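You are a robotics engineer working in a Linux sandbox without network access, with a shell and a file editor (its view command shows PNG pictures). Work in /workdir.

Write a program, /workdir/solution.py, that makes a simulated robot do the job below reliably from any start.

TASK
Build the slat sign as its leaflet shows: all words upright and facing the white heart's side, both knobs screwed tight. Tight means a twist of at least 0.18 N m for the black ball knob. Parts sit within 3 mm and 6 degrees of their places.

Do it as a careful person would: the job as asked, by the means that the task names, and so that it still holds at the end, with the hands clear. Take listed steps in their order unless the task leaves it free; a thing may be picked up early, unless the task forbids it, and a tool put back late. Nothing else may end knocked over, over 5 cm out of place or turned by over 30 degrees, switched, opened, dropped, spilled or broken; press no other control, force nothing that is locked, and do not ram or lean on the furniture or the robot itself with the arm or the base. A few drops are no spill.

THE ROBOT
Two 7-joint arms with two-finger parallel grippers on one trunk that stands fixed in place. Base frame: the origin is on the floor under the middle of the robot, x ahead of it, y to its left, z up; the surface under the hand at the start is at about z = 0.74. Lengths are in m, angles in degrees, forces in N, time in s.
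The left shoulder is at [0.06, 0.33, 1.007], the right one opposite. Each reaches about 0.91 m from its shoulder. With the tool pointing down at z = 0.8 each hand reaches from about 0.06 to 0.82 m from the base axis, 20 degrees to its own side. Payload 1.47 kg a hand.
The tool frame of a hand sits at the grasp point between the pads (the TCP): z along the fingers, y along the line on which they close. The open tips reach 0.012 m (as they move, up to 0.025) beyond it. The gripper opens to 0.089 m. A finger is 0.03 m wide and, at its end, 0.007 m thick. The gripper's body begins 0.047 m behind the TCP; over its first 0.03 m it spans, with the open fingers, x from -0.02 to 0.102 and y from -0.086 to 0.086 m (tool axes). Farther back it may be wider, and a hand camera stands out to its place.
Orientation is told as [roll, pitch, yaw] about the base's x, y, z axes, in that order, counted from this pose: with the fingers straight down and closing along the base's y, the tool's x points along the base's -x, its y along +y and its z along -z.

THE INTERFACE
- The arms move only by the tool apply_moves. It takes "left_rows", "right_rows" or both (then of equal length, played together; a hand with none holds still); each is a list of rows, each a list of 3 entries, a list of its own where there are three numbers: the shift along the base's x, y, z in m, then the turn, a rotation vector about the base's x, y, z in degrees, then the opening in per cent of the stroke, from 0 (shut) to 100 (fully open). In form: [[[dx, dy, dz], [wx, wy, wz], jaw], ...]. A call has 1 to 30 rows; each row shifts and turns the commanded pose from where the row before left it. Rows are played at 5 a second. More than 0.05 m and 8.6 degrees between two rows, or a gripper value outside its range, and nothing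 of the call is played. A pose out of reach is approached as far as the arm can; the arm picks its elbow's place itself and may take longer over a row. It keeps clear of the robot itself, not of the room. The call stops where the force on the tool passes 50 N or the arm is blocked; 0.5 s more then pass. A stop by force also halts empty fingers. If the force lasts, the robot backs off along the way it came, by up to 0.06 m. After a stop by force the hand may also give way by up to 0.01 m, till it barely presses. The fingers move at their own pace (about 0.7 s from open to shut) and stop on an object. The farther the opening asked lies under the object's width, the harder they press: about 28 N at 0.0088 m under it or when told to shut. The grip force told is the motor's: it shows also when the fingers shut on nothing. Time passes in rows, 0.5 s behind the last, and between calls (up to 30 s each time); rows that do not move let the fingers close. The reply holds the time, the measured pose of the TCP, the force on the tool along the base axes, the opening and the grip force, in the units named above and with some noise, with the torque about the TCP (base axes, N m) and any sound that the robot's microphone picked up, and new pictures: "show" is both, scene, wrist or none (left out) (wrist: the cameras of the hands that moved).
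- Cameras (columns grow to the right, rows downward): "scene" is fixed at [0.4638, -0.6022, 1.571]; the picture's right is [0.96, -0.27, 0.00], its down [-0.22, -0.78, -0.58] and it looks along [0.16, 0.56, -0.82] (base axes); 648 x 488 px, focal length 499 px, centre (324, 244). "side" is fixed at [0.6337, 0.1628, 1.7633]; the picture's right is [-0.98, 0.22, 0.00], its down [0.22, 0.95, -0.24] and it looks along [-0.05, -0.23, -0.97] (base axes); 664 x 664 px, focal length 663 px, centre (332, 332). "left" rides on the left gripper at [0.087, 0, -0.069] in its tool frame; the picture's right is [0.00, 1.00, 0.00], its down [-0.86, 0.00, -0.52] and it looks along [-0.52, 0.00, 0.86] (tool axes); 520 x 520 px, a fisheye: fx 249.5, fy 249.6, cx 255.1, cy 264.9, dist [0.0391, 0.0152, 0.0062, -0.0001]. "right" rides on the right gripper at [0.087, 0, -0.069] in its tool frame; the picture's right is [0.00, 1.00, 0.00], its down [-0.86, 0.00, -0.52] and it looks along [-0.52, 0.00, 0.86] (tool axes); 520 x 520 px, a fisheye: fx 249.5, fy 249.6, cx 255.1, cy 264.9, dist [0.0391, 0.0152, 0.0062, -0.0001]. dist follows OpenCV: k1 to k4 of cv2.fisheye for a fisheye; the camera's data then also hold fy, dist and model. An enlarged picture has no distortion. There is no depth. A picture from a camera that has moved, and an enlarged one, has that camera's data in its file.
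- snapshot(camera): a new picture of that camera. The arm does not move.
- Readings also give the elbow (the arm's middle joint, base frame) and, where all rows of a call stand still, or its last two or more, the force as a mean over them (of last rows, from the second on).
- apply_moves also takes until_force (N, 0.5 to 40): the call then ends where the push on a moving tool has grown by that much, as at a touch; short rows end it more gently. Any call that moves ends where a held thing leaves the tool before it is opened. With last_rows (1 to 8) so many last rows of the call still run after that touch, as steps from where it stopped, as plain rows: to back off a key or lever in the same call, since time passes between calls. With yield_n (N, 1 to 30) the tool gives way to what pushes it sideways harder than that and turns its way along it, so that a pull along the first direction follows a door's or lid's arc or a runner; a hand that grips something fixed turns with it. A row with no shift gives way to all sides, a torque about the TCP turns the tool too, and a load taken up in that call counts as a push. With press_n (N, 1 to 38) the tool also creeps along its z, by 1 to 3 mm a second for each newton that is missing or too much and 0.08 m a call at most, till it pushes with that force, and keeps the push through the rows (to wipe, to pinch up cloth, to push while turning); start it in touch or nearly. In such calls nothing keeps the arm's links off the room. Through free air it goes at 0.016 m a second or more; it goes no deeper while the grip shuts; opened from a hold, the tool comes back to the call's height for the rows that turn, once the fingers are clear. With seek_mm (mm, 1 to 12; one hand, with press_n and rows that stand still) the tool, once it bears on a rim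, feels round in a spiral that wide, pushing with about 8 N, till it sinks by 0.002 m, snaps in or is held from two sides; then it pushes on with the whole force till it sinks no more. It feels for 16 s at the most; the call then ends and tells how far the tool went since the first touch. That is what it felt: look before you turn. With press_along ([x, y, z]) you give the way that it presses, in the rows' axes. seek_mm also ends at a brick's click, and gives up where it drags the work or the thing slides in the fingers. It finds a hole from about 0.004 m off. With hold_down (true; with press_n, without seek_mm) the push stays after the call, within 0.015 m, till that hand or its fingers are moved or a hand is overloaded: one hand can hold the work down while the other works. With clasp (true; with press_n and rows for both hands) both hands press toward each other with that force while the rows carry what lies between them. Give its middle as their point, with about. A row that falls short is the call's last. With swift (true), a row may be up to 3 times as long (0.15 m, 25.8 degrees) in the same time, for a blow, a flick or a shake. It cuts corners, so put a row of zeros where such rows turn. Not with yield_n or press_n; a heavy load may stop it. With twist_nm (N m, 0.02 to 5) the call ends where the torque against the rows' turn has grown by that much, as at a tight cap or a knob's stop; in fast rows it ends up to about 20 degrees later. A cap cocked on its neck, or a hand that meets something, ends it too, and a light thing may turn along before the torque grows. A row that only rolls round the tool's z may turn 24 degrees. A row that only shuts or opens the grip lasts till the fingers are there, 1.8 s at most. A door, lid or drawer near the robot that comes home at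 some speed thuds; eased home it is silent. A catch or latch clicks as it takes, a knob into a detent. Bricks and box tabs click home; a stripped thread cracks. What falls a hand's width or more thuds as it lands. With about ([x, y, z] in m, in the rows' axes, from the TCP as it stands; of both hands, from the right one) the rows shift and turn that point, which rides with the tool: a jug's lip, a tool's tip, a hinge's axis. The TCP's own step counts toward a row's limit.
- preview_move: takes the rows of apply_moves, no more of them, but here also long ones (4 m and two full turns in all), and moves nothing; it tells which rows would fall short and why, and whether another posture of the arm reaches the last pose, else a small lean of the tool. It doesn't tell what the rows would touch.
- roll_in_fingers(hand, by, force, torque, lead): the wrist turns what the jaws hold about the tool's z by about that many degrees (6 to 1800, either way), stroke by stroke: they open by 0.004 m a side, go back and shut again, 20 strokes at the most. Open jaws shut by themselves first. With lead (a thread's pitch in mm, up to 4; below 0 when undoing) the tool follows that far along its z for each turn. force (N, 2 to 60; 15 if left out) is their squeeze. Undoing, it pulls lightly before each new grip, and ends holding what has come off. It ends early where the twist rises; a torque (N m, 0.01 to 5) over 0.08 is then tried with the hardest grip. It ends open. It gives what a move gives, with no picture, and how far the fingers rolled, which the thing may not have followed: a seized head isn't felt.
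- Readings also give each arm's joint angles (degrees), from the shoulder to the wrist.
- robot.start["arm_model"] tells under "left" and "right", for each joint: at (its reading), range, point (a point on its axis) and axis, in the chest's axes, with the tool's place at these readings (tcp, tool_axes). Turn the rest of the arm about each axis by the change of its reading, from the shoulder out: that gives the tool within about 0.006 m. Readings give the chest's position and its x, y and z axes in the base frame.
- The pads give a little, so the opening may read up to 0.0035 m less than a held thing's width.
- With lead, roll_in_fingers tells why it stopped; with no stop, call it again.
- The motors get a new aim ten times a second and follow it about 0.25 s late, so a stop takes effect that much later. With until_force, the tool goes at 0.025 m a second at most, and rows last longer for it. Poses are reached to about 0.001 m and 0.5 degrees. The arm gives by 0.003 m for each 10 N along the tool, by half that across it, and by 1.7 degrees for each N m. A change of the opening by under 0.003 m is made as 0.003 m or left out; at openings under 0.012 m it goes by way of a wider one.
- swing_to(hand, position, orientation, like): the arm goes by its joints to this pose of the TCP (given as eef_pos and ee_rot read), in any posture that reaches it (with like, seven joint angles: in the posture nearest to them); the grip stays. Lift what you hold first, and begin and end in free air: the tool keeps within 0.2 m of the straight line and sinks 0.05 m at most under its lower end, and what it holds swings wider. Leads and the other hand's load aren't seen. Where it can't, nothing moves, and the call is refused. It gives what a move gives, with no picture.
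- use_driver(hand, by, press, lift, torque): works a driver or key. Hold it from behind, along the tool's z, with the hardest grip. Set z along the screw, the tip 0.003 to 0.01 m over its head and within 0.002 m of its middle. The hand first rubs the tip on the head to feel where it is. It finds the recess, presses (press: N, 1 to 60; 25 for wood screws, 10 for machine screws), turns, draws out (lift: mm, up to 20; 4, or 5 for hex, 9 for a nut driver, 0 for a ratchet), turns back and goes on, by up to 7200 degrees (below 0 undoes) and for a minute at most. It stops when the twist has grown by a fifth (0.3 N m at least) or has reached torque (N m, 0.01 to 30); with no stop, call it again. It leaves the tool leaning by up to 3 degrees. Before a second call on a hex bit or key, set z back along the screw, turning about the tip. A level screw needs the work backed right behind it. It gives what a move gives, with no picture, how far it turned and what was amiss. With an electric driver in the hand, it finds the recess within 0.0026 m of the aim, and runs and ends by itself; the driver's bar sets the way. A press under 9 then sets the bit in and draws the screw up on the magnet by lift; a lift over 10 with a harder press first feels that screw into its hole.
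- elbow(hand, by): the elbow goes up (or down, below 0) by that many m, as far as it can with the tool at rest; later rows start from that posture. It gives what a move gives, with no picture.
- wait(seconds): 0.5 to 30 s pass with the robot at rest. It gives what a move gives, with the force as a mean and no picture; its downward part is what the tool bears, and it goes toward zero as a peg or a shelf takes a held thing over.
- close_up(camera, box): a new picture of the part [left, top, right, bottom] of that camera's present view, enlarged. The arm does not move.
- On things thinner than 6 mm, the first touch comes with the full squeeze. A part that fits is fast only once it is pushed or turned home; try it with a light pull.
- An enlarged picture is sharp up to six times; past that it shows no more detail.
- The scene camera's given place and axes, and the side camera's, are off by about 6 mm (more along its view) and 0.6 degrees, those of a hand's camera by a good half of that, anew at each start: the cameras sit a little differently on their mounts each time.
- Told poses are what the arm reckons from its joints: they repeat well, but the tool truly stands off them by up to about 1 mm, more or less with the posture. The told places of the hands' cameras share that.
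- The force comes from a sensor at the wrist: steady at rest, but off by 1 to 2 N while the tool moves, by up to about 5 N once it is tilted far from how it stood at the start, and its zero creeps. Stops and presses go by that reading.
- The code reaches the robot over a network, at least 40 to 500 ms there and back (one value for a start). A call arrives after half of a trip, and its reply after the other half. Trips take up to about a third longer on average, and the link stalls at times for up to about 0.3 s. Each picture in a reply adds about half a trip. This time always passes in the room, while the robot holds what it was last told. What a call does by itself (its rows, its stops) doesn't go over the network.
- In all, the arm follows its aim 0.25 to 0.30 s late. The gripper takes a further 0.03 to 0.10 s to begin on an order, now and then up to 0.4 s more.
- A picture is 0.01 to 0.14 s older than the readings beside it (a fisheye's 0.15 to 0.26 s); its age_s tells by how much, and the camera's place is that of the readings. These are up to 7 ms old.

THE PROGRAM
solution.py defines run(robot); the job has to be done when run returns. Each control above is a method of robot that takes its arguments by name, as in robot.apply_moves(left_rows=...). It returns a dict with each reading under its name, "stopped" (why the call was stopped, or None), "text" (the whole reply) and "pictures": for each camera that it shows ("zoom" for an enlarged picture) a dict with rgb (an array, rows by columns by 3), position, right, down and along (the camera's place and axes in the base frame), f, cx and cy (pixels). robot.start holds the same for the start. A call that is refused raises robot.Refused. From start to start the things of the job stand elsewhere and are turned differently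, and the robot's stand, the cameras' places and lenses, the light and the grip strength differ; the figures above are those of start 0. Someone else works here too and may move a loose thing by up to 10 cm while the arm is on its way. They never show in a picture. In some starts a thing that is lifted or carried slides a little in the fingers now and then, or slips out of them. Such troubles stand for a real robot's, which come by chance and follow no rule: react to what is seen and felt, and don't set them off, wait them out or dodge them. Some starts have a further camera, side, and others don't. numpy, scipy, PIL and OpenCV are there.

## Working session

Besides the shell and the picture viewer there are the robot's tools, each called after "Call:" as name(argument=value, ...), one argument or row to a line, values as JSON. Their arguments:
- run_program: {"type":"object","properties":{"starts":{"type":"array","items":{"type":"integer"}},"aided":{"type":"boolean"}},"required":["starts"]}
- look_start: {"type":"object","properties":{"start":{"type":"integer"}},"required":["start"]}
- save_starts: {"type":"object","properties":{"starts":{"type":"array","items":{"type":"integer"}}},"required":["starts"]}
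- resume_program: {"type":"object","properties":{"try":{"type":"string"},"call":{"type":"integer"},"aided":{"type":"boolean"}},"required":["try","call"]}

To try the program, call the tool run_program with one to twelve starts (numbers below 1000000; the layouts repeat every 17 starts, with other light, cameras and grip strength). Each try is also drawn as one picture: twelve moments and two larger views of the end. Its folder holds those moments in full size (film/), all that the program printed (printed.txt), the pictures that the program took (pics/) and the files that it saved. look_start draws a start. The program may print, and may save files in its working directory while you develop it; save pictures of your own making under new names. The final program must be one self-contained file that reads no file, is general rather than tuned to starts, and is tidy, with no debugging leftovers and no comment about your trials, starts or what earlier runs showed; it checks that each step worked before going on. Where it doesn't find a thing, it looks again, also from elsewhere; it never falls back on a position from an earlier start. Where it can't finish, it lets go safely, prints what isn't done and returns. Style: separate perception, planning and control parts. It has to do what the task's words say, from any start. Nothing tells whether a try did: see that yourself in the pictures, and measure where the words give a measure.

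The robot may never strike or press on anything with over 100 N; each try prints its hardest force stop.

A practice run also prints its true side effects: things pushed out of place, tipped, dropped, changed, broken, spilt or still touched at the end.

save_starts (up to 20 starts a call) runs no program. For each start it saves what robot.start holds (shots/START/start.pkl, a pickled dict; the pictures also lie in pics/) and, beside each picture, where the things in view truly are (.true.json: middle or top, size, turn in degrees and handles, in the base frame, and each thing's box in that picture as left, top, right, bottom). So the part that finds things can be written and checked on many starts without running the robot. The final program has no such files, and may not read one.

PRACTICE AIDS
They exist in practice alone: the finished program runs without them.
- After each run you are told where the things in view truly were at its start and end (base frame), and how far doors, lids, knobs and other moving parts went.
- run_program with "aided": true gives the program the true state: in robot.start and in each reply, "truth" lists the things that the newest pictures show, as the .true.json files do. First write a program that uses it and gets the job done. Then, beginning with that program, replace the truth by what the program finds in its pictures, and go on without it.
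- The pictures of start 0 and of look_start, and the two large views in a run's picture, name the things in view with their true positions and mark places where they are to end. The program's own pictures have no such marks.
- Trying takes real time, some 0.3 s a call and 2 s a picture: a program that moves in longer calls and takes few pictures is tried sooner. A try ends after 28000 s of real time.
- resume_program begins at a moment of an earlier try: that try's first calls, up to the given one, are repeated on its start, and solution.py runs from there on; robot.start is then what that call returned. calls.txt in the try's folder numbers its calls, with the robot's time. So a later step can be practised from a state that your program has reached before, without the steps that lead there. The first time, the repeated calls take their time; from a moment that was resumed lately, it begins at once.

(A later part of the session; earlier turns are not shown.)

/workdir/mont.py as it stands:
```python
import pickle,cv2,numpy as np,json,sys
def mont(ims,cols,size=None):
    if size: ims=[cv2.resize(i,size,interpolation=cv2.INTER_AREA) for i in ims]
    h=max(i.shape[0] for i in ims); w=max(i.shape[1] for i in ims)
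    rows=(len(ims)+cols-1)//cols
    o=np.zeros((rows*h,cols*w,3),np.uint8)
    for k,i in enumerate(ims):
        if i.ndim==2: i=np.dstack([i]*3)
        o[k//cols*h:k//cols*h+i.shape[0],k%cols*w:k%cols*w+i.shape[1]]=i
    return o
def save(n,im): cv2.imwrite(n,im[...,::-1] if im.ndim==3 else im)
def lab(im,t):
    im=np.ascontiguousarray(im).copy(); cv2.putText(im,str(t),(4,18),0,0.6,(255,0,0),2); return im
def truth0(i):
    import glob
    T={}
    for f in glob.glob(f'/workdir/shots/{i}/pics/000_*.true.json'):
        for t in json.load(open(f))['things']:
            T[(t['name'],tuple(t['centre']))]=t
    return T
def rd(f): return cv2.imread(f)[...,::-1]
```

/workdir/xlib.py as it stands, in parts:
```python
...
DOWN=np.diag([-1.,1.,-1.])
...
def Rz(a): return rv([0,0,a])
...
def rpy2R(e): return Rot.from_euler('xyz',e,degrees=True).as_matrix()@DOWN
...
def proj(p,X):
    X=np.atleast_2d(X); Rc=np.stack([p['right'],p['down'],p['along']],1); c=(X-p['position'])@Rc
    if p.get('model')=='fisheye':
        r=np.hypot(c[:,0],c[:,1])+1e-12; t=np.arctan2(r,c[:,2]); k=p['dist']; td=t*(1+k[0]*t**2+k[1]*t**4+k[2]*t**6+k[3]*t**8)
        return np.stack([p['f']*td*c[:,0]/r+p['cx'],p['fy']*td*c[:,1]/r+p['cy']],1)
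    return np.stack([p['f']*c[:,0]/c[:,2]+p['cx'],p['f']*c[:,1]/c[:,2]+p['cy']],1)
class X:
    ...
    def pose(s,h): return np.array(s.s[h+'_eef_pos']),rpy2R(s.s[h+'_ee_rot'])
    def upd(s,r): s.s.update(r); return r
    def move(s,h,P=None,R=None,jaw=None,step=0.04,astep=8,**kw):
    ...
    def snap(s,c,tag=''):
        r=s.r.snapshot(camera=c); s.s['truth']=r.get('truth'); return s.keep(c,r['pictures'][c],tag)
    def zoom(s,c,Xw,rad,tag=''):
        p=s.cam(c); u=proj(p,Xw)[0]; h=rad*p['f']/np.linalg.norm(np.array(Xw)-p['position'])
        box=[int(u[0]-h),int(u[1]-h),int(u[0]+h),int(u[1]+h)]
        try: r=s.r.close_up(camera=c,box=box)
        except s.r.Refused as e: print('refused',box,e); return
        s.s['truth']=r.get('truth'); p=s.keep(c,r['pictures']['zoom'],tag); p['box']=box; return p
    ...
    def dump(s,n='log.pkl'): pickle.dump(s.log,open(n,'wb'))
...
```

View /workdir/v/a.png

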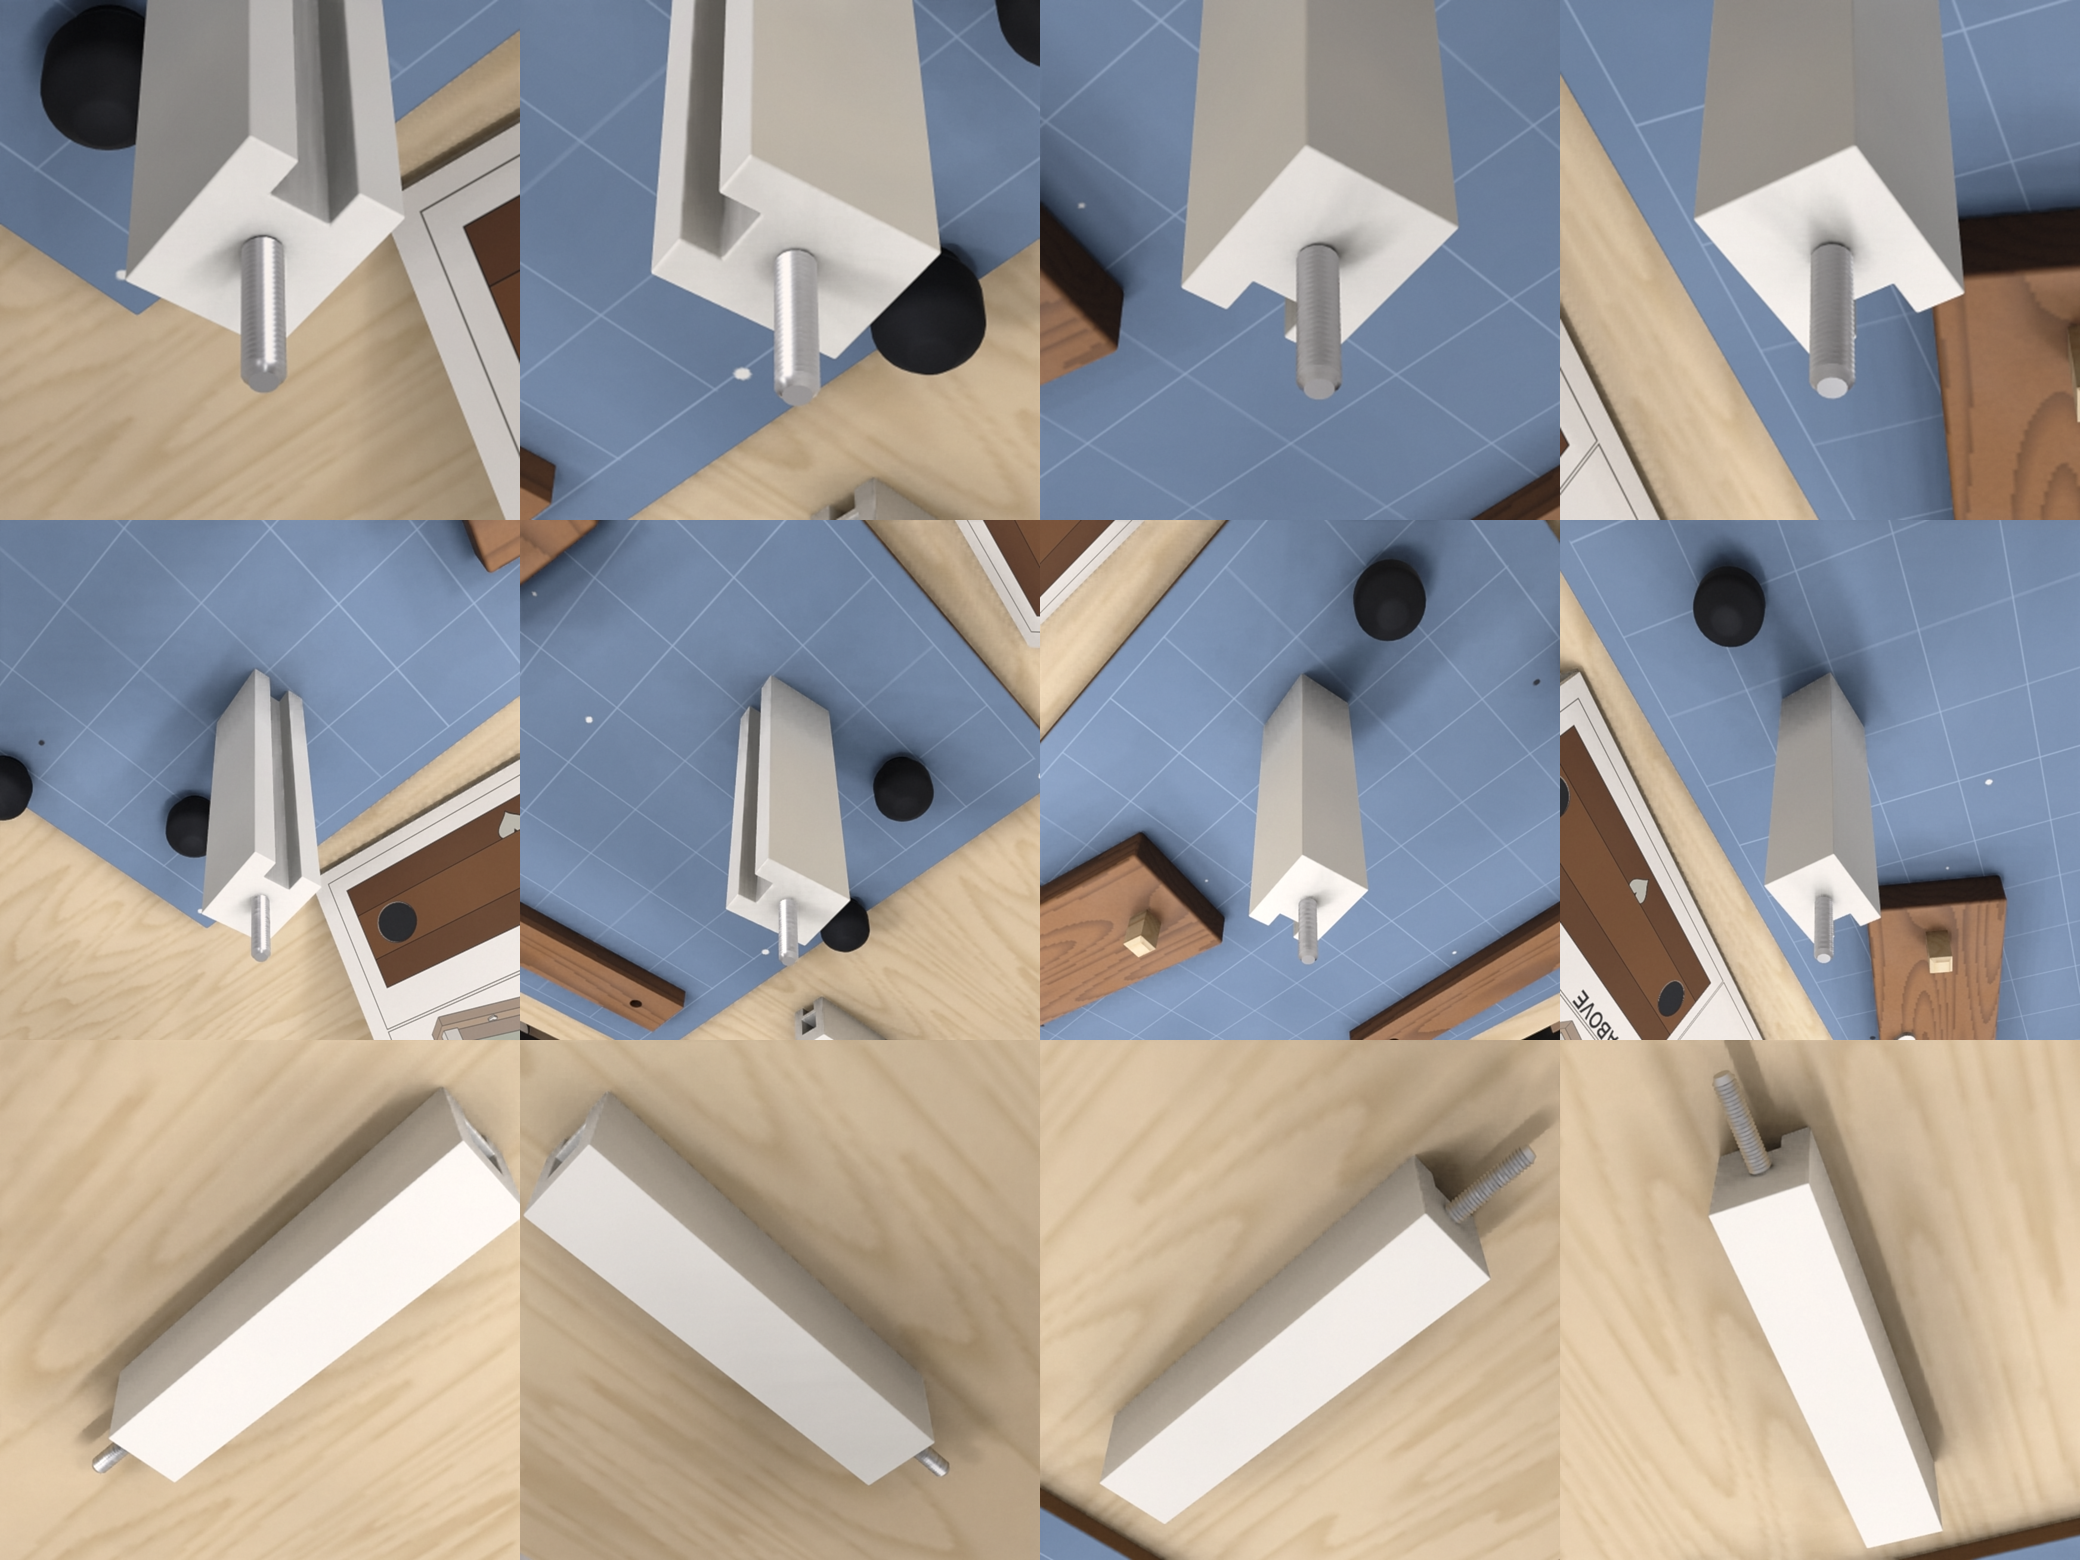

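View /workdir/v/b.png

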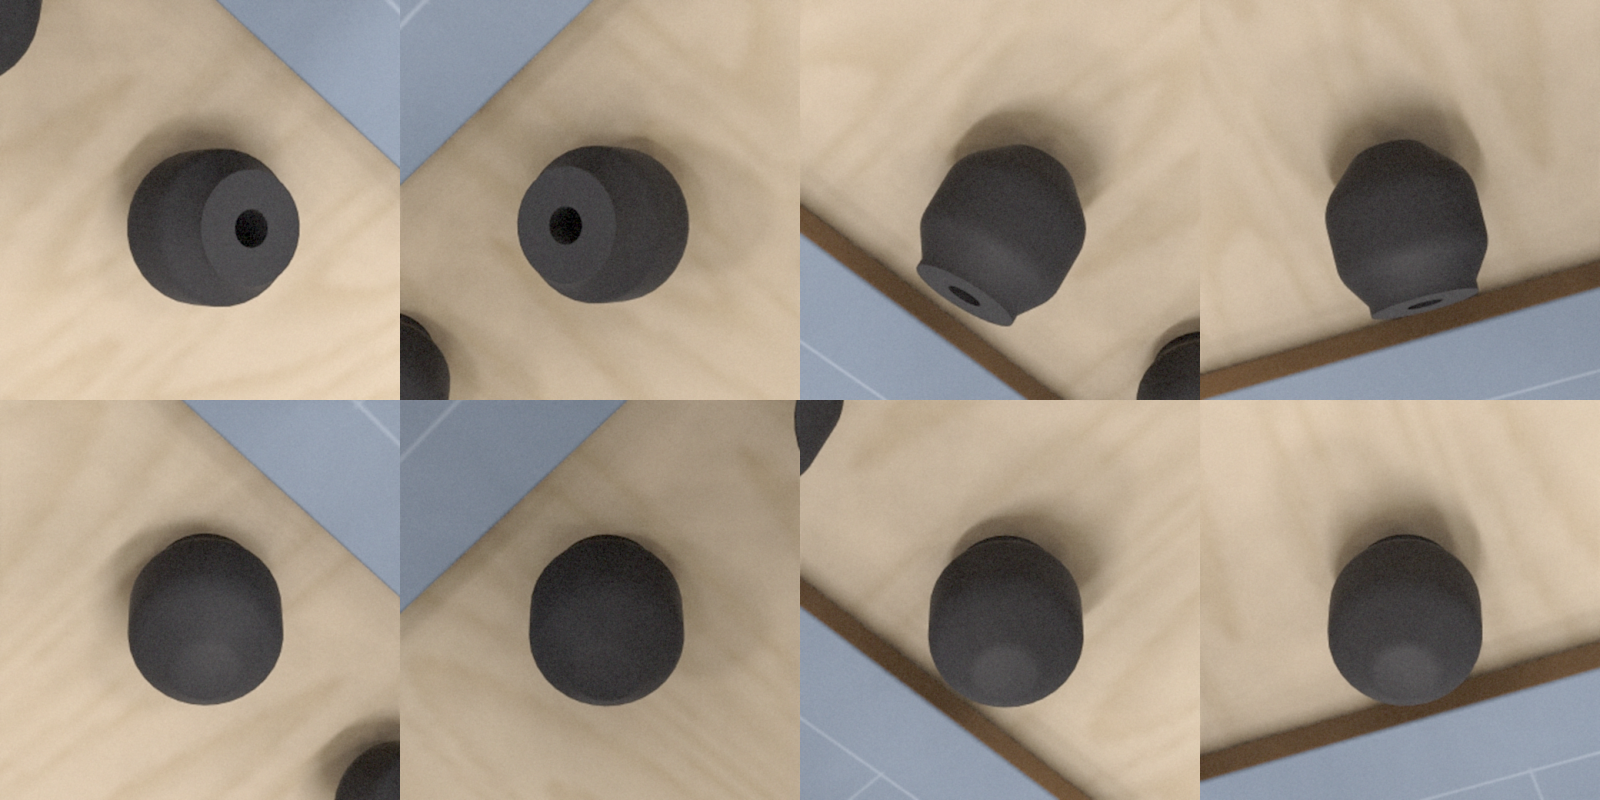

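```bash
cd /workdir && python3 -c "
from mont import *
L=pickle.load(open('runs/006_start10/log.pkl','rb'))
P=[p['rgb'] for p in L if p['tag']=='top rail']; Q=[p['rgb'] for p in L if p['tag']=='sign foot']
S=[p['rgb'] for p in L if p['tag']=='survey']
save('v/a.png',mont([P[0],P[1],Q[0],Q[1],S[2],S[5],S[8],S[17]],4))
"
```

```text
(no output)
```

View /workdir/v/a.png

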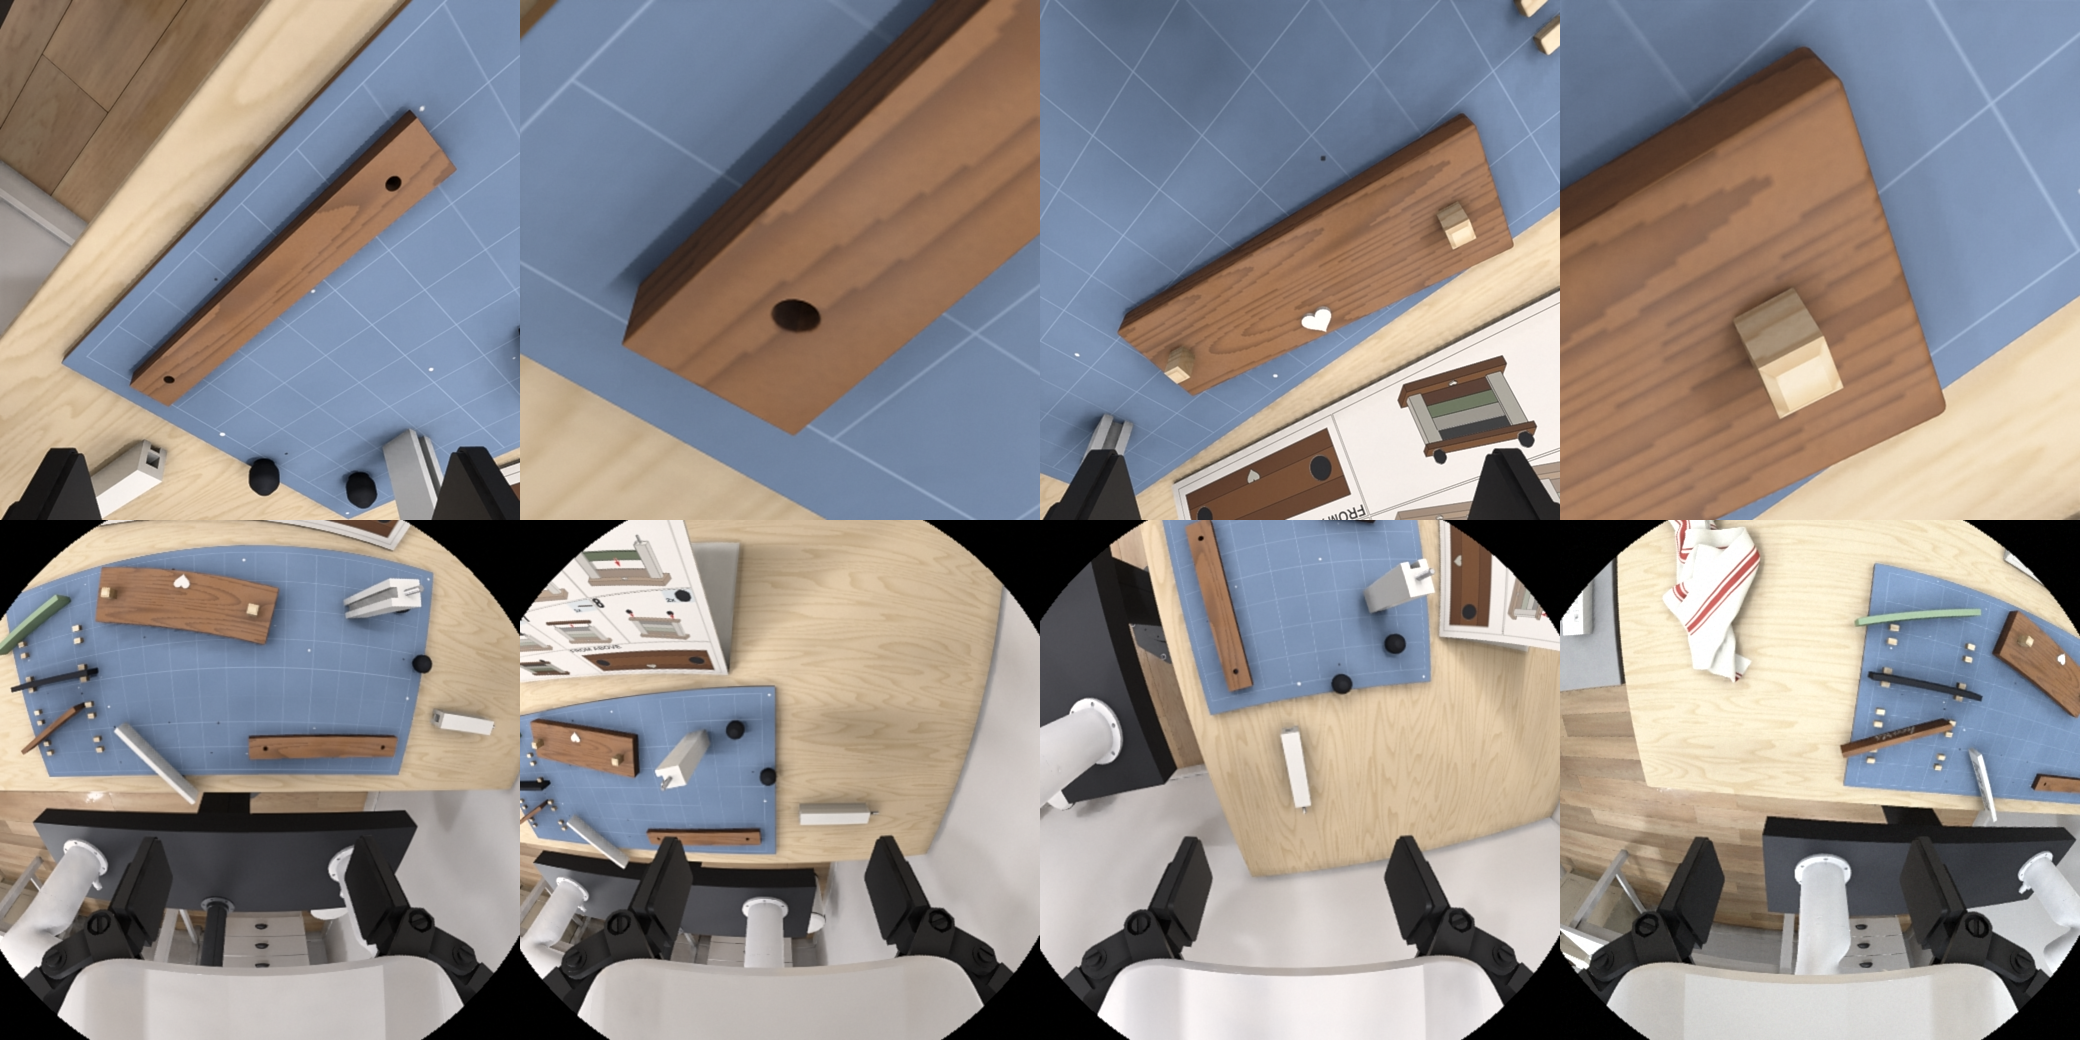

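```bash
cd /workdir && cat > x3.py <<'E'
import sys
def both(x,goals):
    rows={}; n=1; dw={}
    for h,(P,R) in goals.items():
        P0,R0=x.pose(h); w=np.degrees(Rot.from_matrix(R@R0.T).as_rotvec()); d=np.array(P)-P0; dw[h]=(d,w)
        n=int(max(n,np.ceil(np.linalg.norm(d)/0.045),np.ceil(np.linalg.norm(w)/8.4)))
    for h,(d,w) in dw.items(): rows[h+'_rows']=[[(d/n).tolist(),(w/n).tolist(),100]]*n+[[[0,0,0],[0,0,0],100]]
    r=x.upd(x.r.apply_moves(**rows))
    print(r['time'],r['stopped'],r['left_joint angles'],r['right_joint angles'])
ST=[([0.40,0.10,1.04],y) for y in (10,95,180,265)]+[([0.58,0.10,1.05],180),([0.6,0.36,1.05],180)]+[([0.42,0.38,1.04],y) for y in (280,195,110,25)]
def survey(x):
    for k,((P,y),(Q,z)) in enumerate(zip(ST,ST[::-1])):
        both(x,{'right':(np.array(P)*[1,-1,1],Rz(-y)@DOWN),'left':(Q,Rz(z)@DOWN)})
        x.snap('left','survey'); x.snap('right','survey')
        for h,kk in (('right',1),('left',8),('right',6),('left',3)):
            if k==kk:
                P,R=x.pose(h)
                for s in (-1,1): x.zoom(h,P+R@[0,0.047*s,-0.004],0.024,'finger')
def run(robot):
    sys.stdout=open('out.txt','w',buffering=1)
    x=X(robot); t0=time.time()
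    survey(x)
    print(time.time()-t0)
    x.zoom('left',[0.5,0.1,0.75],0.12,'check')
    x.zoom('left',[0.4,0.3,0.75],0.08,'check')
    x.dump()
E
cat > x4.py <<'E'
    x.move('left',[0.33,0.45,1.12],Rz(60)@DOWN)
    for P,R in (([0.45,-0.1,0.95],Rz(-100)@DOWN),([0.5,-0.0,0.98],Rz(-170)@DOWN)):
        for i in range(5): x.move('right',P,R)
        for i in range(3):
            r=x.upd(robot.apply_moves(right_rows=[[[0,0,0],[0,0,0],100]])); print('zero',r['right_eef_pos'],r['right_ee_rot'])
        for i in range(6):
            r=x.upd(robot.apply_moves(right_rows=[[[0.0003,0,0],[0,0.1,0],100]])); print('step',r['right_eef_pos'],r['right_ee_rot'])
        for i in range(4):
            r=x.upd(robot.apply_moves(right_rows=[[[0,0,-0.005],[0,0,0],100]],until_force=5)); print('down',r['right_eef_pos'],r['right_ee_rot'])
        r=x.upd(robot.wait(seconds=2)); print('wait',r['right_eef_pos'],r['right_ee_rot'])
    print(r['text'])
E
cat xlib.py x3.py x4.py > solution.py
```

```text
(no output)
```

Call:
run_program(
  starts=[3,4,6,13],
)

```text
start 3: the program ran to its end; ended at 107 s after 79 calls; force stops 0; side effects: none; picture: runs/007_start3/film.png
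truly, at the start (base frame, m): sign foot middle [0.627, -0.061, 0.771], turned -99.0 degrees; grooved post middle [0.667, -0.261, 0.826], turned -175.0 degrees; grooved post middle [0.678, -0.214, 0.826], turned 178.0 degrees; brown slat middle [0.495, 0.359, 0.765], turned -83.0 degrees; green slat middle [0.317, 0.107, 0.747], turned 107.0 degrees; white slat middle [0.41, 0.275, 0.765], turned -90.0 degrees; black slat middle [0.629, 0.329, 0.765], turned 110.0 degrees; top rail middle [0.4, -0.16, 0.756], turned -88.0 degrees; black ball knob middle [0.508, -0.329, 0.755], turned 162.0 degrees; black ball knob middle [0.569, -0.302, 0.764], turned 96.0 degrees; blue project board middle [0.515, 0.03, 0.749], turned -90.0 degrees
truly, at the end (base frame, m): sign foot middle [0.627, -0.061, 0.771], turned -99.0 degrees; grooved post middle [0.667, -0.261, 0.826], turned -175.0 degrees; grooved post middle [0.678, -0.214, 0.826], turned 178.0 degrees; brown slat middle [0.495, 0.359, 0.765], turned -83.0 degrees; green slat middle [0.317, 0.107, 0.747], turned 107.0 degrees; white slat middle [0.41, 0.275, 0.765], turned -90.0 degrees; black slat middle [0.629, 0.329, 0.765], turned 110.0 degrees; top rail middle [0.4, -0.16, 0.756], turned -88.0 degrees; black ball knob middle [0.508, -0.329, 0.755], turned 162.0 degrees; black ball knob middle [0.569, -0.302, 0.764], turned 96.0 degrees; blue project board middle [0.515, 0.03, 0.749], turned -90.0 degrees; slat sign leaflet middle [0.815, 0.03, 0.873], turned -90.0 degrees

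start 4: the program ran to its end; ended at 101 s after 79 calls; force stops 0; side effects: none; picture: runs/007_start4/film.png
truly, at the start (base frame, m): sign foot middle [0.505, -0.093, 0.771], turned 9.0 degrees; grooved post middle [0.637, -0.331, 0.826], turned -116.0 degrees; grooved post middle [0.524, -0.548, 0.753], turned 177.0 degrees; brown slat middle [0.471, 0.141, 0.765], turned -91.0 degrees; green slat middle [0.655, -0.028, 0.765], turned 87.0 degrees; white slat middle [0.392, 0.207, 0.765], turned -116.0 degrees; black slat middle [0.533, 0.094, 0.765], turned -99.0 degrees; top rail middle [0.395, -0.292, 0.756], turned -89.0 degrees; black ball knob middle [0.534, -0.408, 0.764], turned -97.0 degrees; black ball knob middle [0.331, -0.067, 0.76], turned -152.0 degrees; blue project board middle [0.513, -0.104, 0.749], turned -91.0 degrees; slat sign leaflet middle [0.857, -0.167, 0.873], turned -106.0 degrees
truly, at the end (base frame, m): sign foot middle [0.505, -0.093, 0.771], turned 9.0 degrees; grooved post middle [0.637, -0.331, 0.826], turned -116.0 degrees; grooved post middle [0.524, -0.548, 0.753], turned 177.0 degrees; brown slat middle [0.471, 0.141, 0.765], turned -91.0 degrees; green slat middle [0.655, -0.028, 0.765], turned 87.0 degrees; white slat middle [0.392, 0.207, 0.765], turned -116.0 degrees; black slat middle [0.533, 0.094, 0.765], turned -99.0 degrees; top rail middle [0.395, -0.292, 0.756], turned -89.0 degrees; black ball knob middle [0.534, -0.408, 0.764], turned -97.0 degrees; black ball knob middle [0.331, -0.067, 0.76], turned -152.0 degrees; blue project board middle [0.513, -0.104, 0.749], turned -91.0 degrees

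start 6: the program ran to its end; ended at 79 s after 79 calls; force stops 0; side effects: none; picture: runs/007_start6/film.png
truly, at the start (base frame, m): sign foot middle [0.483, -0.01, 0.771], turned -89.0 degrees; grooved post middle [0.584, -0.376, 0.817], turned 114.0 degrees; grooved post middle [0.694, -0.266, 0.798], turned -88.0 degrees; brown slat middle [0.601, 0.111, 0.765], turned -73.0 degrees; green slat middle [0.562, 0.266, 0.765], turned -168.0 degrees; white slat middle [0.343, 0.267, 0.765], turned -24.0 degrees; black slat middle [0.417, 0.153, 0.765], turned -174.0 degrees; top rail middle [0.349, -0.201, 0.756], turned -87.0 degrees; black ball knob middle [0.411, 0.073, 0.764], turned 172.0 degrees; black ball knob middle [0.575, -0.221, 0.764], turned -80.0 degrees; blue project board middle [0.463, -0.01, 0.749], turned -89.0 degrees; slat sign leaflet middle [0.788, -0.1, 0.873], turned -87.0 degrees
truly, at the end (base frame, m): sign foot middle [0.483, -0.01, 0.771], turned -89.0 degrees; grooved post middle [0.584, -0.376, 0.817], turned 114.0 degrees; grooved post middle [0.694, -0.266, 0.798], turned -88.0 degrees; brown slat middle [0.601, 0.111, 0.765], turned -73.0 degrees; green slat middle [0.562, 0.266, 0.765], turned -168.0 degrees; white slat middle [0.343, 0.267, 0.765], turned -24.0 degrees; black slat middle [0.417, 0.153, 0.765], turned -174.0 degrees; top rail middle [0.349, -0.201, 0.756], turned -87.0 degrees; black ball knob middle [0.411, 0.073, 0.764], turned 172.0 degrees; black ball knob middle [0.575, -0.221, 0.764], turned -80.0 degrees; blue project board middle [0.463, -0.01, 0.749], turned -89.0 degrees; slat sign leaflet middle [0.788, -0.1, 0.873], turned -87.0 degrees

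start 13: the program ran to its end; ended at 101 s after 79 calls; force stops 0; side effects: none; picture: runs/007_start13/film.png
truly, at the start (base frame, m): sign foot middle [0.628, -0.072, 0.771], turned -16.0 degrees; grooved post middle [0.598, 0.062, 0.826], turned -54.0 degrees; grooved post middle [0.543, -0.344, 0.826], turned 159.0 degrees; brown slat middle [0.55, 0.123, 0.765], turned 95.0 degrees; green slat middle [0.716, 0.139, 0.765], turned 106.0 degrees; white slat middle [0.488, 0.301, 0.765], turned -85.0 degrees; black slat middle [0.369, 0.269, 0.748], turned -70.0 degrees; top rail middle [0.45, -0.21, 0.756], turned -88.0 degrees; black ball knob middle [0.63, -0.207, 0.764], turned 73.0 degrees; black ball knob middle [0.628, -0.28, 0.764], turned 177.0 degrees; blue project board middle [0.565, -0.02, 0.749], turned -90.0 degrees
truly, at the end (base frame, m): sign foot middle [0.628, -0.072, 0.771], turned -16.0 degrees; grooved post middle [0.598, 0.062, 0.826], turned -54.0 degrees; grooved post middle [0.543, -0.344, 0.826], turned 159.0 degrees; brown slat middle [0.55, 0.123, 0.765], turned 95.0 degrees; green slat middle [0.716, 0.139, 0.765], turned 106.0 degrees; white slat middle [0.488, 0.301, 0.765], turned -85.0 degrees; black slat middle [0.369, 0.269, 0.748], turned -70.0 degrees; top rail middle [0.45, -0.21, 0.756], turned -88.0 degrees; black ball knob middle [0.63, -0.207, 0.764], turned 73.0 degrees; black ball knob middle [0.628, -0.28, 0.764], turned 177.0 degrees; blue project board middle [0.565, -0.02, 0.749], turned -90.0 degrees; slat sign leaflet middle [0.865, -0.02, 0.873], turned -90.0 degrees
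```

```bash
cd /workdir; sed -e 's/ q .*//' runs/007_start3/out.txt
```

```text
2.2 None [43.9, -31.5, -40.9, 126.0, -20.2, 79.6, -143.5] [83.7, -18.7, -42.9, 118.4, -13.1, 76.1, -124.3]
6.8 None [24.9, -25.4, -26.8, 126.5, -11.5, 76.9, -67.4] [69.5, -16.1, -30.9, 118.8, -9.0, 75.1, -43.1]
12.5 None [8.3, -23.4, -13.5, 127.1, -5.3, 75.7, 12.1] [58.2, -14.7, -21.3, 119.3, -5.5, 74.1, 39.2]
17.1 None [-4.6, -22.5, -2.8, 126.9, -1.0, 75.5, 93.2] [48.7, -13.8, -13.0, 118.9, -3.3, 74.5, 121.6]
23.1 None [0.9, 12.6, -4.7, 87.8, 0.8, 79.8, -3.9] [40.8, 19.8, -21.6, 79.1, 7.3, 82.8, 19.8]
27.5 None [19.0, 18.7, 6.0, 79.4, -2.1, 82.2, 25.0] [21.9, 13.7, -29.1, 88.0, 6.7, 79.8, -7.9]
33.1 None [23.6, -13.5, 9.6, 118.7, 2.1, 74.6, 117.4] [19.3, -24.6, -22.4, 126.8, -9.6, 76.2, 100.8]
38.8 None [31.1, -13.4, 2.7, 119.0, 0.7, 74.3, 33.5] [36.6, -28.6, -35.6, 126.3, -16.6, 78.3, 23.0]
43.4 None [42.1, -13.5, -7.2, 119.0, -1.7, 74.2, -49.6] [57.1, -38.6, -48.8, 125.1, -28.1, 83.8, -51.2]
49.4 None [50.4, -14.0, -14.4, 119.2, -3.8, 74.1, -132.5] [74.8, -55.3, -54.2, 123.5, -41.8, 94.6, -123.2]
70.5978593826294
left t 54.8 err [-0.2  0.5  0.4] [-0.2  0.3 -0. ]
right t 57.8 err [0.3 0.8 0.4] [ 0.1  0.3 -0.1]
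right t 59.0 err [ 0.3 -1.   0.6] [ 0.2 -0.2 -0. ]
right t 60.3 err [ 0.1  0.5 -0.5] [-0.3 -0.1  0. ]
right t 61.4 err [-0.7  0.5  0.7] [0.2 0.3 0. ]
right t 62.6 err [ 0.6 -0.4  0. ] [-0.3 -0.1  0. ]
zero [0.4505, -0.1003, 0.95] [0.2, -0.3, -100.0]
zero [0.4505, -0.1003, 0.95] [0.2, -0.3, -100.0]
zero [0.4506, -0.1003, 0.95] [0.2, -0.3, -100.0]
step [0.4506, -0.1003, 0.95] [0.2, -0.3, -100.0]
step [0.4506, -0.1003, 0.9497] [-0.2, -0.4, -100.0]
step [0.4507, -0.1003, 0.95] [-0.3, -0.4, -100.0]
step [0.4519, -0.1007, 0.9502] [-0.3, -0.4, -100.0]
step [0.4518, -0.1006, 0.9502] [-0.3, -0.4, -100.0]
step [0.4517, -0.1006, 0.9502] [-0.3, -0.4, -100.0]
down [0.4517, -0.1008, 0.9448] [-0.3, -0.4, -100.0]
down [0.4523, -0.1005, 0.9395] [-0.3, -0.4, -100.0]
down [0.4518, -0.1003, 0.9353] [-0.3, -0.4, -100.0]
down [0.4519, -0.1004, 0.93] [-0.3, -0.4, -100.0]
wait [0.4519, -0.1004, 0.9299] [-0.3, -0.4, -100.0]
right t 83.6 err [-0.2  0.5 -0.2] [ 0.2 -0.3  0. ]
right t 84.8 err [ 0.3  0.5 -0.5] [0.2 0.2 0.2]
right t 85.9 err [ 0.1 -0.6  0.9] [ 0.1 -0.3 -0.3]
right t 87.0 err [-0.7 -0.3 -0.2] [-0.3  0.2  0.2]
right t 88.3 err [0.6 0.4 0.1] [ 0.2 -0.3  0.1]
zero [0.5002, 0.0004, 0.9799] [-0.1, 0.3, -169.8]
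zero [0.5002, 0.0005, 0.9799] [-0.1, 0.3, -169.8]
zero [0.5002, 0.0004, 0.9799] [-0.1, 0.3, -169.8]
step [0.5002, 0.0004, 0.9799] [-0.1, 0.3, -169.8]
step [0.5011, 0.0003, 0.9799] [-0.2, -0.2, -169.8]
step [0.5011, 0.0004, 0.98] [-0.2, -0.2, -169.8]
step [0.5011, 0.0004, 0.98] [-0.2, -0.2, -169.8]
step [0.5021, 0.0003, 0.9799] [-0.2, -0.2, -169.8]
step [0.5021, 0.0003, 0.98] [-0.2, -0.2, -169.8]
down [0.502, 0.0005, 0.9744] [-0.2, -0.5, -170.1]
down [0.5023, 0.0004, 0.9698] [-0.2, -0.5, -170.1]
down [0.502, 0.0001, 0.9649] [-0.3, -0.5, -170.1]
down [0.5022, 0.0001, 0.9599] [-0.3, -0.5, -170.1]
wait [0.5022, 0.0001, 0.9601] [-0.3, -0.4, -170.1]
time: 106.5
left_eef_pos: [0.3299, 0.4504, 1.1206]
left_ee_rot: [0.1, 0.4, 60.0]
left_wrist_force: [-0.3, 0.4, -0.4]
left_mean force: [-0.32, 0.4, -0.42]
left_moment: [-0.06, -0.07, -0.01]
left_grip_width: 0.0888
left_grip_force: 0.0
left_joint angles: [24.3, -41.8, -29.5, 120.9, -19.1, 96.9, -120.8]
left_elbow: [-0.076, 0.4199, 1.2562]
right_eef_pos: [0.5022, 0.0001, 0.9601]
right_ee_rot: [-0.3, -0.4, -170.1]
right_wrist_force: [0.1, 0.0, 0.1]
right_mean force: [0.02, 0.06, 0.03]
right_moment: [-0.01, 0.01, 0.01]
right_grip_width: 0.0888
right_grip_force: 0.1
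right_joint angles: [87.1, 29.2, -62.5, 96.2, 27.5, 71.9, 8.5]
right_elbow: [0.115, -0.1679, 1.251]
chest position: [-0.0002, 0.0002, 1.0069]
chest axes: [[1.0, 0.0, 0.0], [0.0, 1.0, 0.0], [0.0, 0.0, 1.0]]
```

```bash
mkdir -p /workdir/src && cd /workdir && cat > src/a_geometry.py <<'E'
"""Builds the slat sign: two posts on the foot, four slats, the top rail, two knobs.

The file has five parts: geometry, the parts' shapes, perception, planning and control.
Lengths are in m and angles in degrees; a pose is a 4 x 4 matrix in the base frame.
"""
import itertools
from dataclasses import dataclass, field

import cv2
import numpy as np
from scipy import ndimage
from scipy.optimize import least_squares
from scipy.spatial.transform import Rotation

# ======================================================================================
# Geometry
# ======================================================================================

EX, EY, EZ = np.eye(3)
TOOL_DOWN = np.diag([-1.0, 1.0, -1.0])
HANDS = ("left", "right")
SIDE = {"left": 1.0, "right": -1.0}
OTHER = {"left": "right", "right": "left"}


def unit(v):
    v = np.asarray(v, float)
    return v / (np.linalg.norm(v, axis=-1, keepdims=True) + 1e-12)


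def rot(vector):
    """Rotation matrix of a rotation vector."""
    return cv2.Rodrigues(np.radians(np.asarray(vector, float)))[0]


def rotvec(matrix):
    return Rotation.from_matrix(matrix[:3, :3]).as_rotvec(degrees=True)


def pose(position=(0, 0, 0), rotation=None):
    result = np.eye(4)
    result[:3, 3] = position
    if rotation is not None:
        result[:3, :3] = rotation
    return result


def inverse(p):
    return pose(-p[:3, :3].T @ p[:3, 3], p[:3, :3].T)


def apply(p, points):
    return np.asarray(points, float) @ p[:3, :3].T + p[:3, 3]


def shifted(p, shift):
    return pose(p[:3, 3] + shift, p[:3, :3])


def turned(p, vector, about):
    """The pose p, turned by a rotation vector about a point."""
    r = rot(vector)
    return pose(about + r @ (p[:3, 3] - about), r @ p[:3, :3])


def axes_zx(z, x):
    """Axes with this z and an x as near to the given one as can be."""
    z = unit(z)
    x = unit(x - z * (z @ x))
    return np.stack([x, np.cross(z, x), z], axis=1)


def angle_between(a, b):
    return float(np.degrees(np.arccos(np.clip(unit(a) @ unit(b), -1, 1))))


def heading(v):
    return float(np.degrees(np.arctan2(v[1], v[0])))


def pose_gap(a, b):
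    """Distance and angle between two poses."""
    cosine = (np.trace(a[:3, :3].T @ b[:3, :3]) - 1) / 2
    return np.linalg.norm(a[:3, 3] - b[:3, 3]), np.degrees(np.arccos(np.clip(cosine, -1, 1)))


def pointing_down(yaw, lean=0.0):
    """Tool axes with the fingers down; a lean above 0 raises the camera's side."""
    return rot(EZ * yaw) @ TOOL_DOWN @ rot(EY * lean)


E
cat > cal1.py <<'E'
exec(open('src/a_geometry.py').read())
from mont import *
import xlib,sys,time
def rays(p,uv):
    x=(uv[:,0]-p['cx'])/p['f']; y=(uv[:,1]-p['cy'])/p.get('fy',p['f'])
    if p.get('model')=='fisheye':
        td=np.hypot(x,y)+1e-12; T=np.linspace(0,1.5,600); k=p['dist']; t=np.interp(td,T*(1+k[0]*T**2+k[1]*T**4+k[2]*T**6+k[3]*T**8),T)
        return np.stack([np.sin(t)*x/td,np.sin(t)*y/td,np.cos(t)],1)
    return unit(np.stack([x,y,np.ones_like(x)],1))
def Rc(p): return np.stack([p['right'],p['down'],p['along']],1)
if __name__=='__main__':
  for st in (3,4,6,13):
    L=pickle.load(open(f'runs/007_start{st}/log.pkl','rb'))
    f=[p for p in L if p['tag']=='survey' and p['cam']=='left'][-1]
    for z in [p for p in L if p['tag']=='check']:
        u,v=np.meshgrid(np.arange(520),np.arange(520)); uv=np.stack([u.ravel(),v.ravel()],1)+0.5
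        d=rays(z,uv)@Rc(z).T; m=xlib.proj(f,f['position']+d).reshape(520,520,2).astype(np.float32)-0.5
        w=cv2.remap(f['rgb'],m[...,0],m[...,1],cv2.INTER_CUBIC)
        a=cv2.cvtColor(w,cv2.COLOR_RGB2GRAY).astype(np.float32); b=cv2.GaussianBlur(cv2.cvtColor(z['rgb'],cv2.COLOR_RGB2GRAY).astype(np.float32),(0,0),2)
        cc,W=cv2.findTransformECC(a,b,np.eye(2,3,dtype=np.float32),cv2.MOTION_AFFINE)
        print(st,z['box'],z['f'],round(cc,3),np.round((W@[260,260,1]-260)*249.5/z['f'],2),np.round(W[:,:2].ravel(),4),w.mean((0,1)).round(),z['rgb'].mean((0,1)).round(), m[0,0],m[-1,-1],m[260,0],m[0,260])
    d=[]
    for p in L:
        if p['cam']=='left' and p['tag']=='survey':
            s=p['state']; R=xlib.rpy2R(s['left_ee_rot']); d.append(np.r_[R.T@(p['position']-s['left_eef_pos'])*1000,rotvec(R.T@Rc(p))])
    print(np.mean(d,0).round(2),np.std(d,0).round(2))
  print(rot(np.mean(d,0)[3:]))
  save('v/a.png',mont([(255*(p['rgb']/255)**0.6).astype(np.uint8) for p in L if p['tag']=='finger'],4,(380,380)))
E
python3 cal1.py
```

```text
3 [170, 173, 318, 321] 817.6 0.968 [ 0.06 -0.09] [0.9994 0.0022 0.0014 1.0002] [168. 192. 221.] [167. 190. 218.] [169.67677 172.43806] [318.97586 321.4521 ] [166.44395 245.25323] [242.78636 169.38348]
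3 [330, 166, 424, 260] 1008.8 0.977 [ 0.13 -0.12] [ 1.0013 -0.0044  0.0016  1.0027] [199. 209. 214.] [201. 212. 218.] [325.0571  148.51035] [430.40378 265.70474] [328.44446 204.53935] [377.8694 153.8165]
[ 86.63   0.09 -69.17 -24.41 -24.39  87.56] [0.45 0.37 0.16 0.05 0.04 0.07]
4 [170, 174, 318, 321] 818.3 0.981 [0.2  0.13] [1.0009e+00 6.0000e-04 6.0000e-04 1.0015e+00] [105. 111. 121.] [115. 122. 133.] [169.70943 172.93079] [318.905 321.931] [166.50146 245.75514] [242.80815 169.92041]
4 [329, 167, 422, 260] 1027.4 0.99 [0.09 0.13] [ 9.9850e-01 -8.0000e-04 -9.0000e-04  1.0012e+00] [214. 190. 156.] [210. 189. 155.] [324.19394 150.0694 ] [428.15216 265.48666] [327.43436 205.28923] [376.31253 155.19794]
[ 86.29  -0.41 -69.15 -24.37 -24.38  87.59] [0.53 0.37 0.22 0.06 0.05 0.04]
6 [170, 172, 318, 320] 817.0 0.982 [0.1  0.13] [ 1.0032e+00 -1.0000e-03  2.5000e-03  1.0015e+00] [112. 111. 113.] [131. 129. 132.] [169.77017 171.47435] [319.19275 320.49072] [166.51108 244.2318 ] [242.87602 168.38289]
6 [330, 165, 423, 259] 1019.5 0.992 [0.02 0.33] [9.9900e-01 4.0000e-04 2.4000e-03 1.0006e+00] [153. 150. 143.] [169. 169. 164.] [325.05606 148.13762] [429.61108 264.1585 ] [328.44693 203.50227] [377.34927 153.37407]
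[ 86.79   0.13 -69.33 -24.39 -24.36  87.57] [0.48 0.45 0.2  0.04 0.05 0.04]
13 [171, 174, 319, 323] 815.8 0.978 [ 0.01 -0.22] [9.9910e-01 1.0000e-03 2.6000e-03 1.0034e+00] [121. 133. 148.] [129. 141. 157.] [170.43678 173.72438] [320.1676 323.1905] [167.31197 246.90279] [243.87935 170.75647]
13 [331, 168, 425, 262] 1007.9 0.992 [0.05 0.3 ] [1.0030e+00 8.0000e-04 2.4000e-03 1.0008e+00] [153. 144. 128.] [159. 150. 134.] [326.16544 150.39645] [431.17834 267.70218] [329.53824 206.70345] [378.96753 155.6914 ]
[ 86.79   0.09 -69.03 -24.41 -24.41  87.62] [0.62 0.7  0.23 0.03 0.05 0.04]
[[-7.88153588e-04 -8.55827689e-01 -5.17260423e-01]
 [ 9.99999654e-01 -8.12325470e-04 -1.79682576e-04]
 [-2.66406492e-04 -5.17260386e-01  8.55828033e-01]]
```

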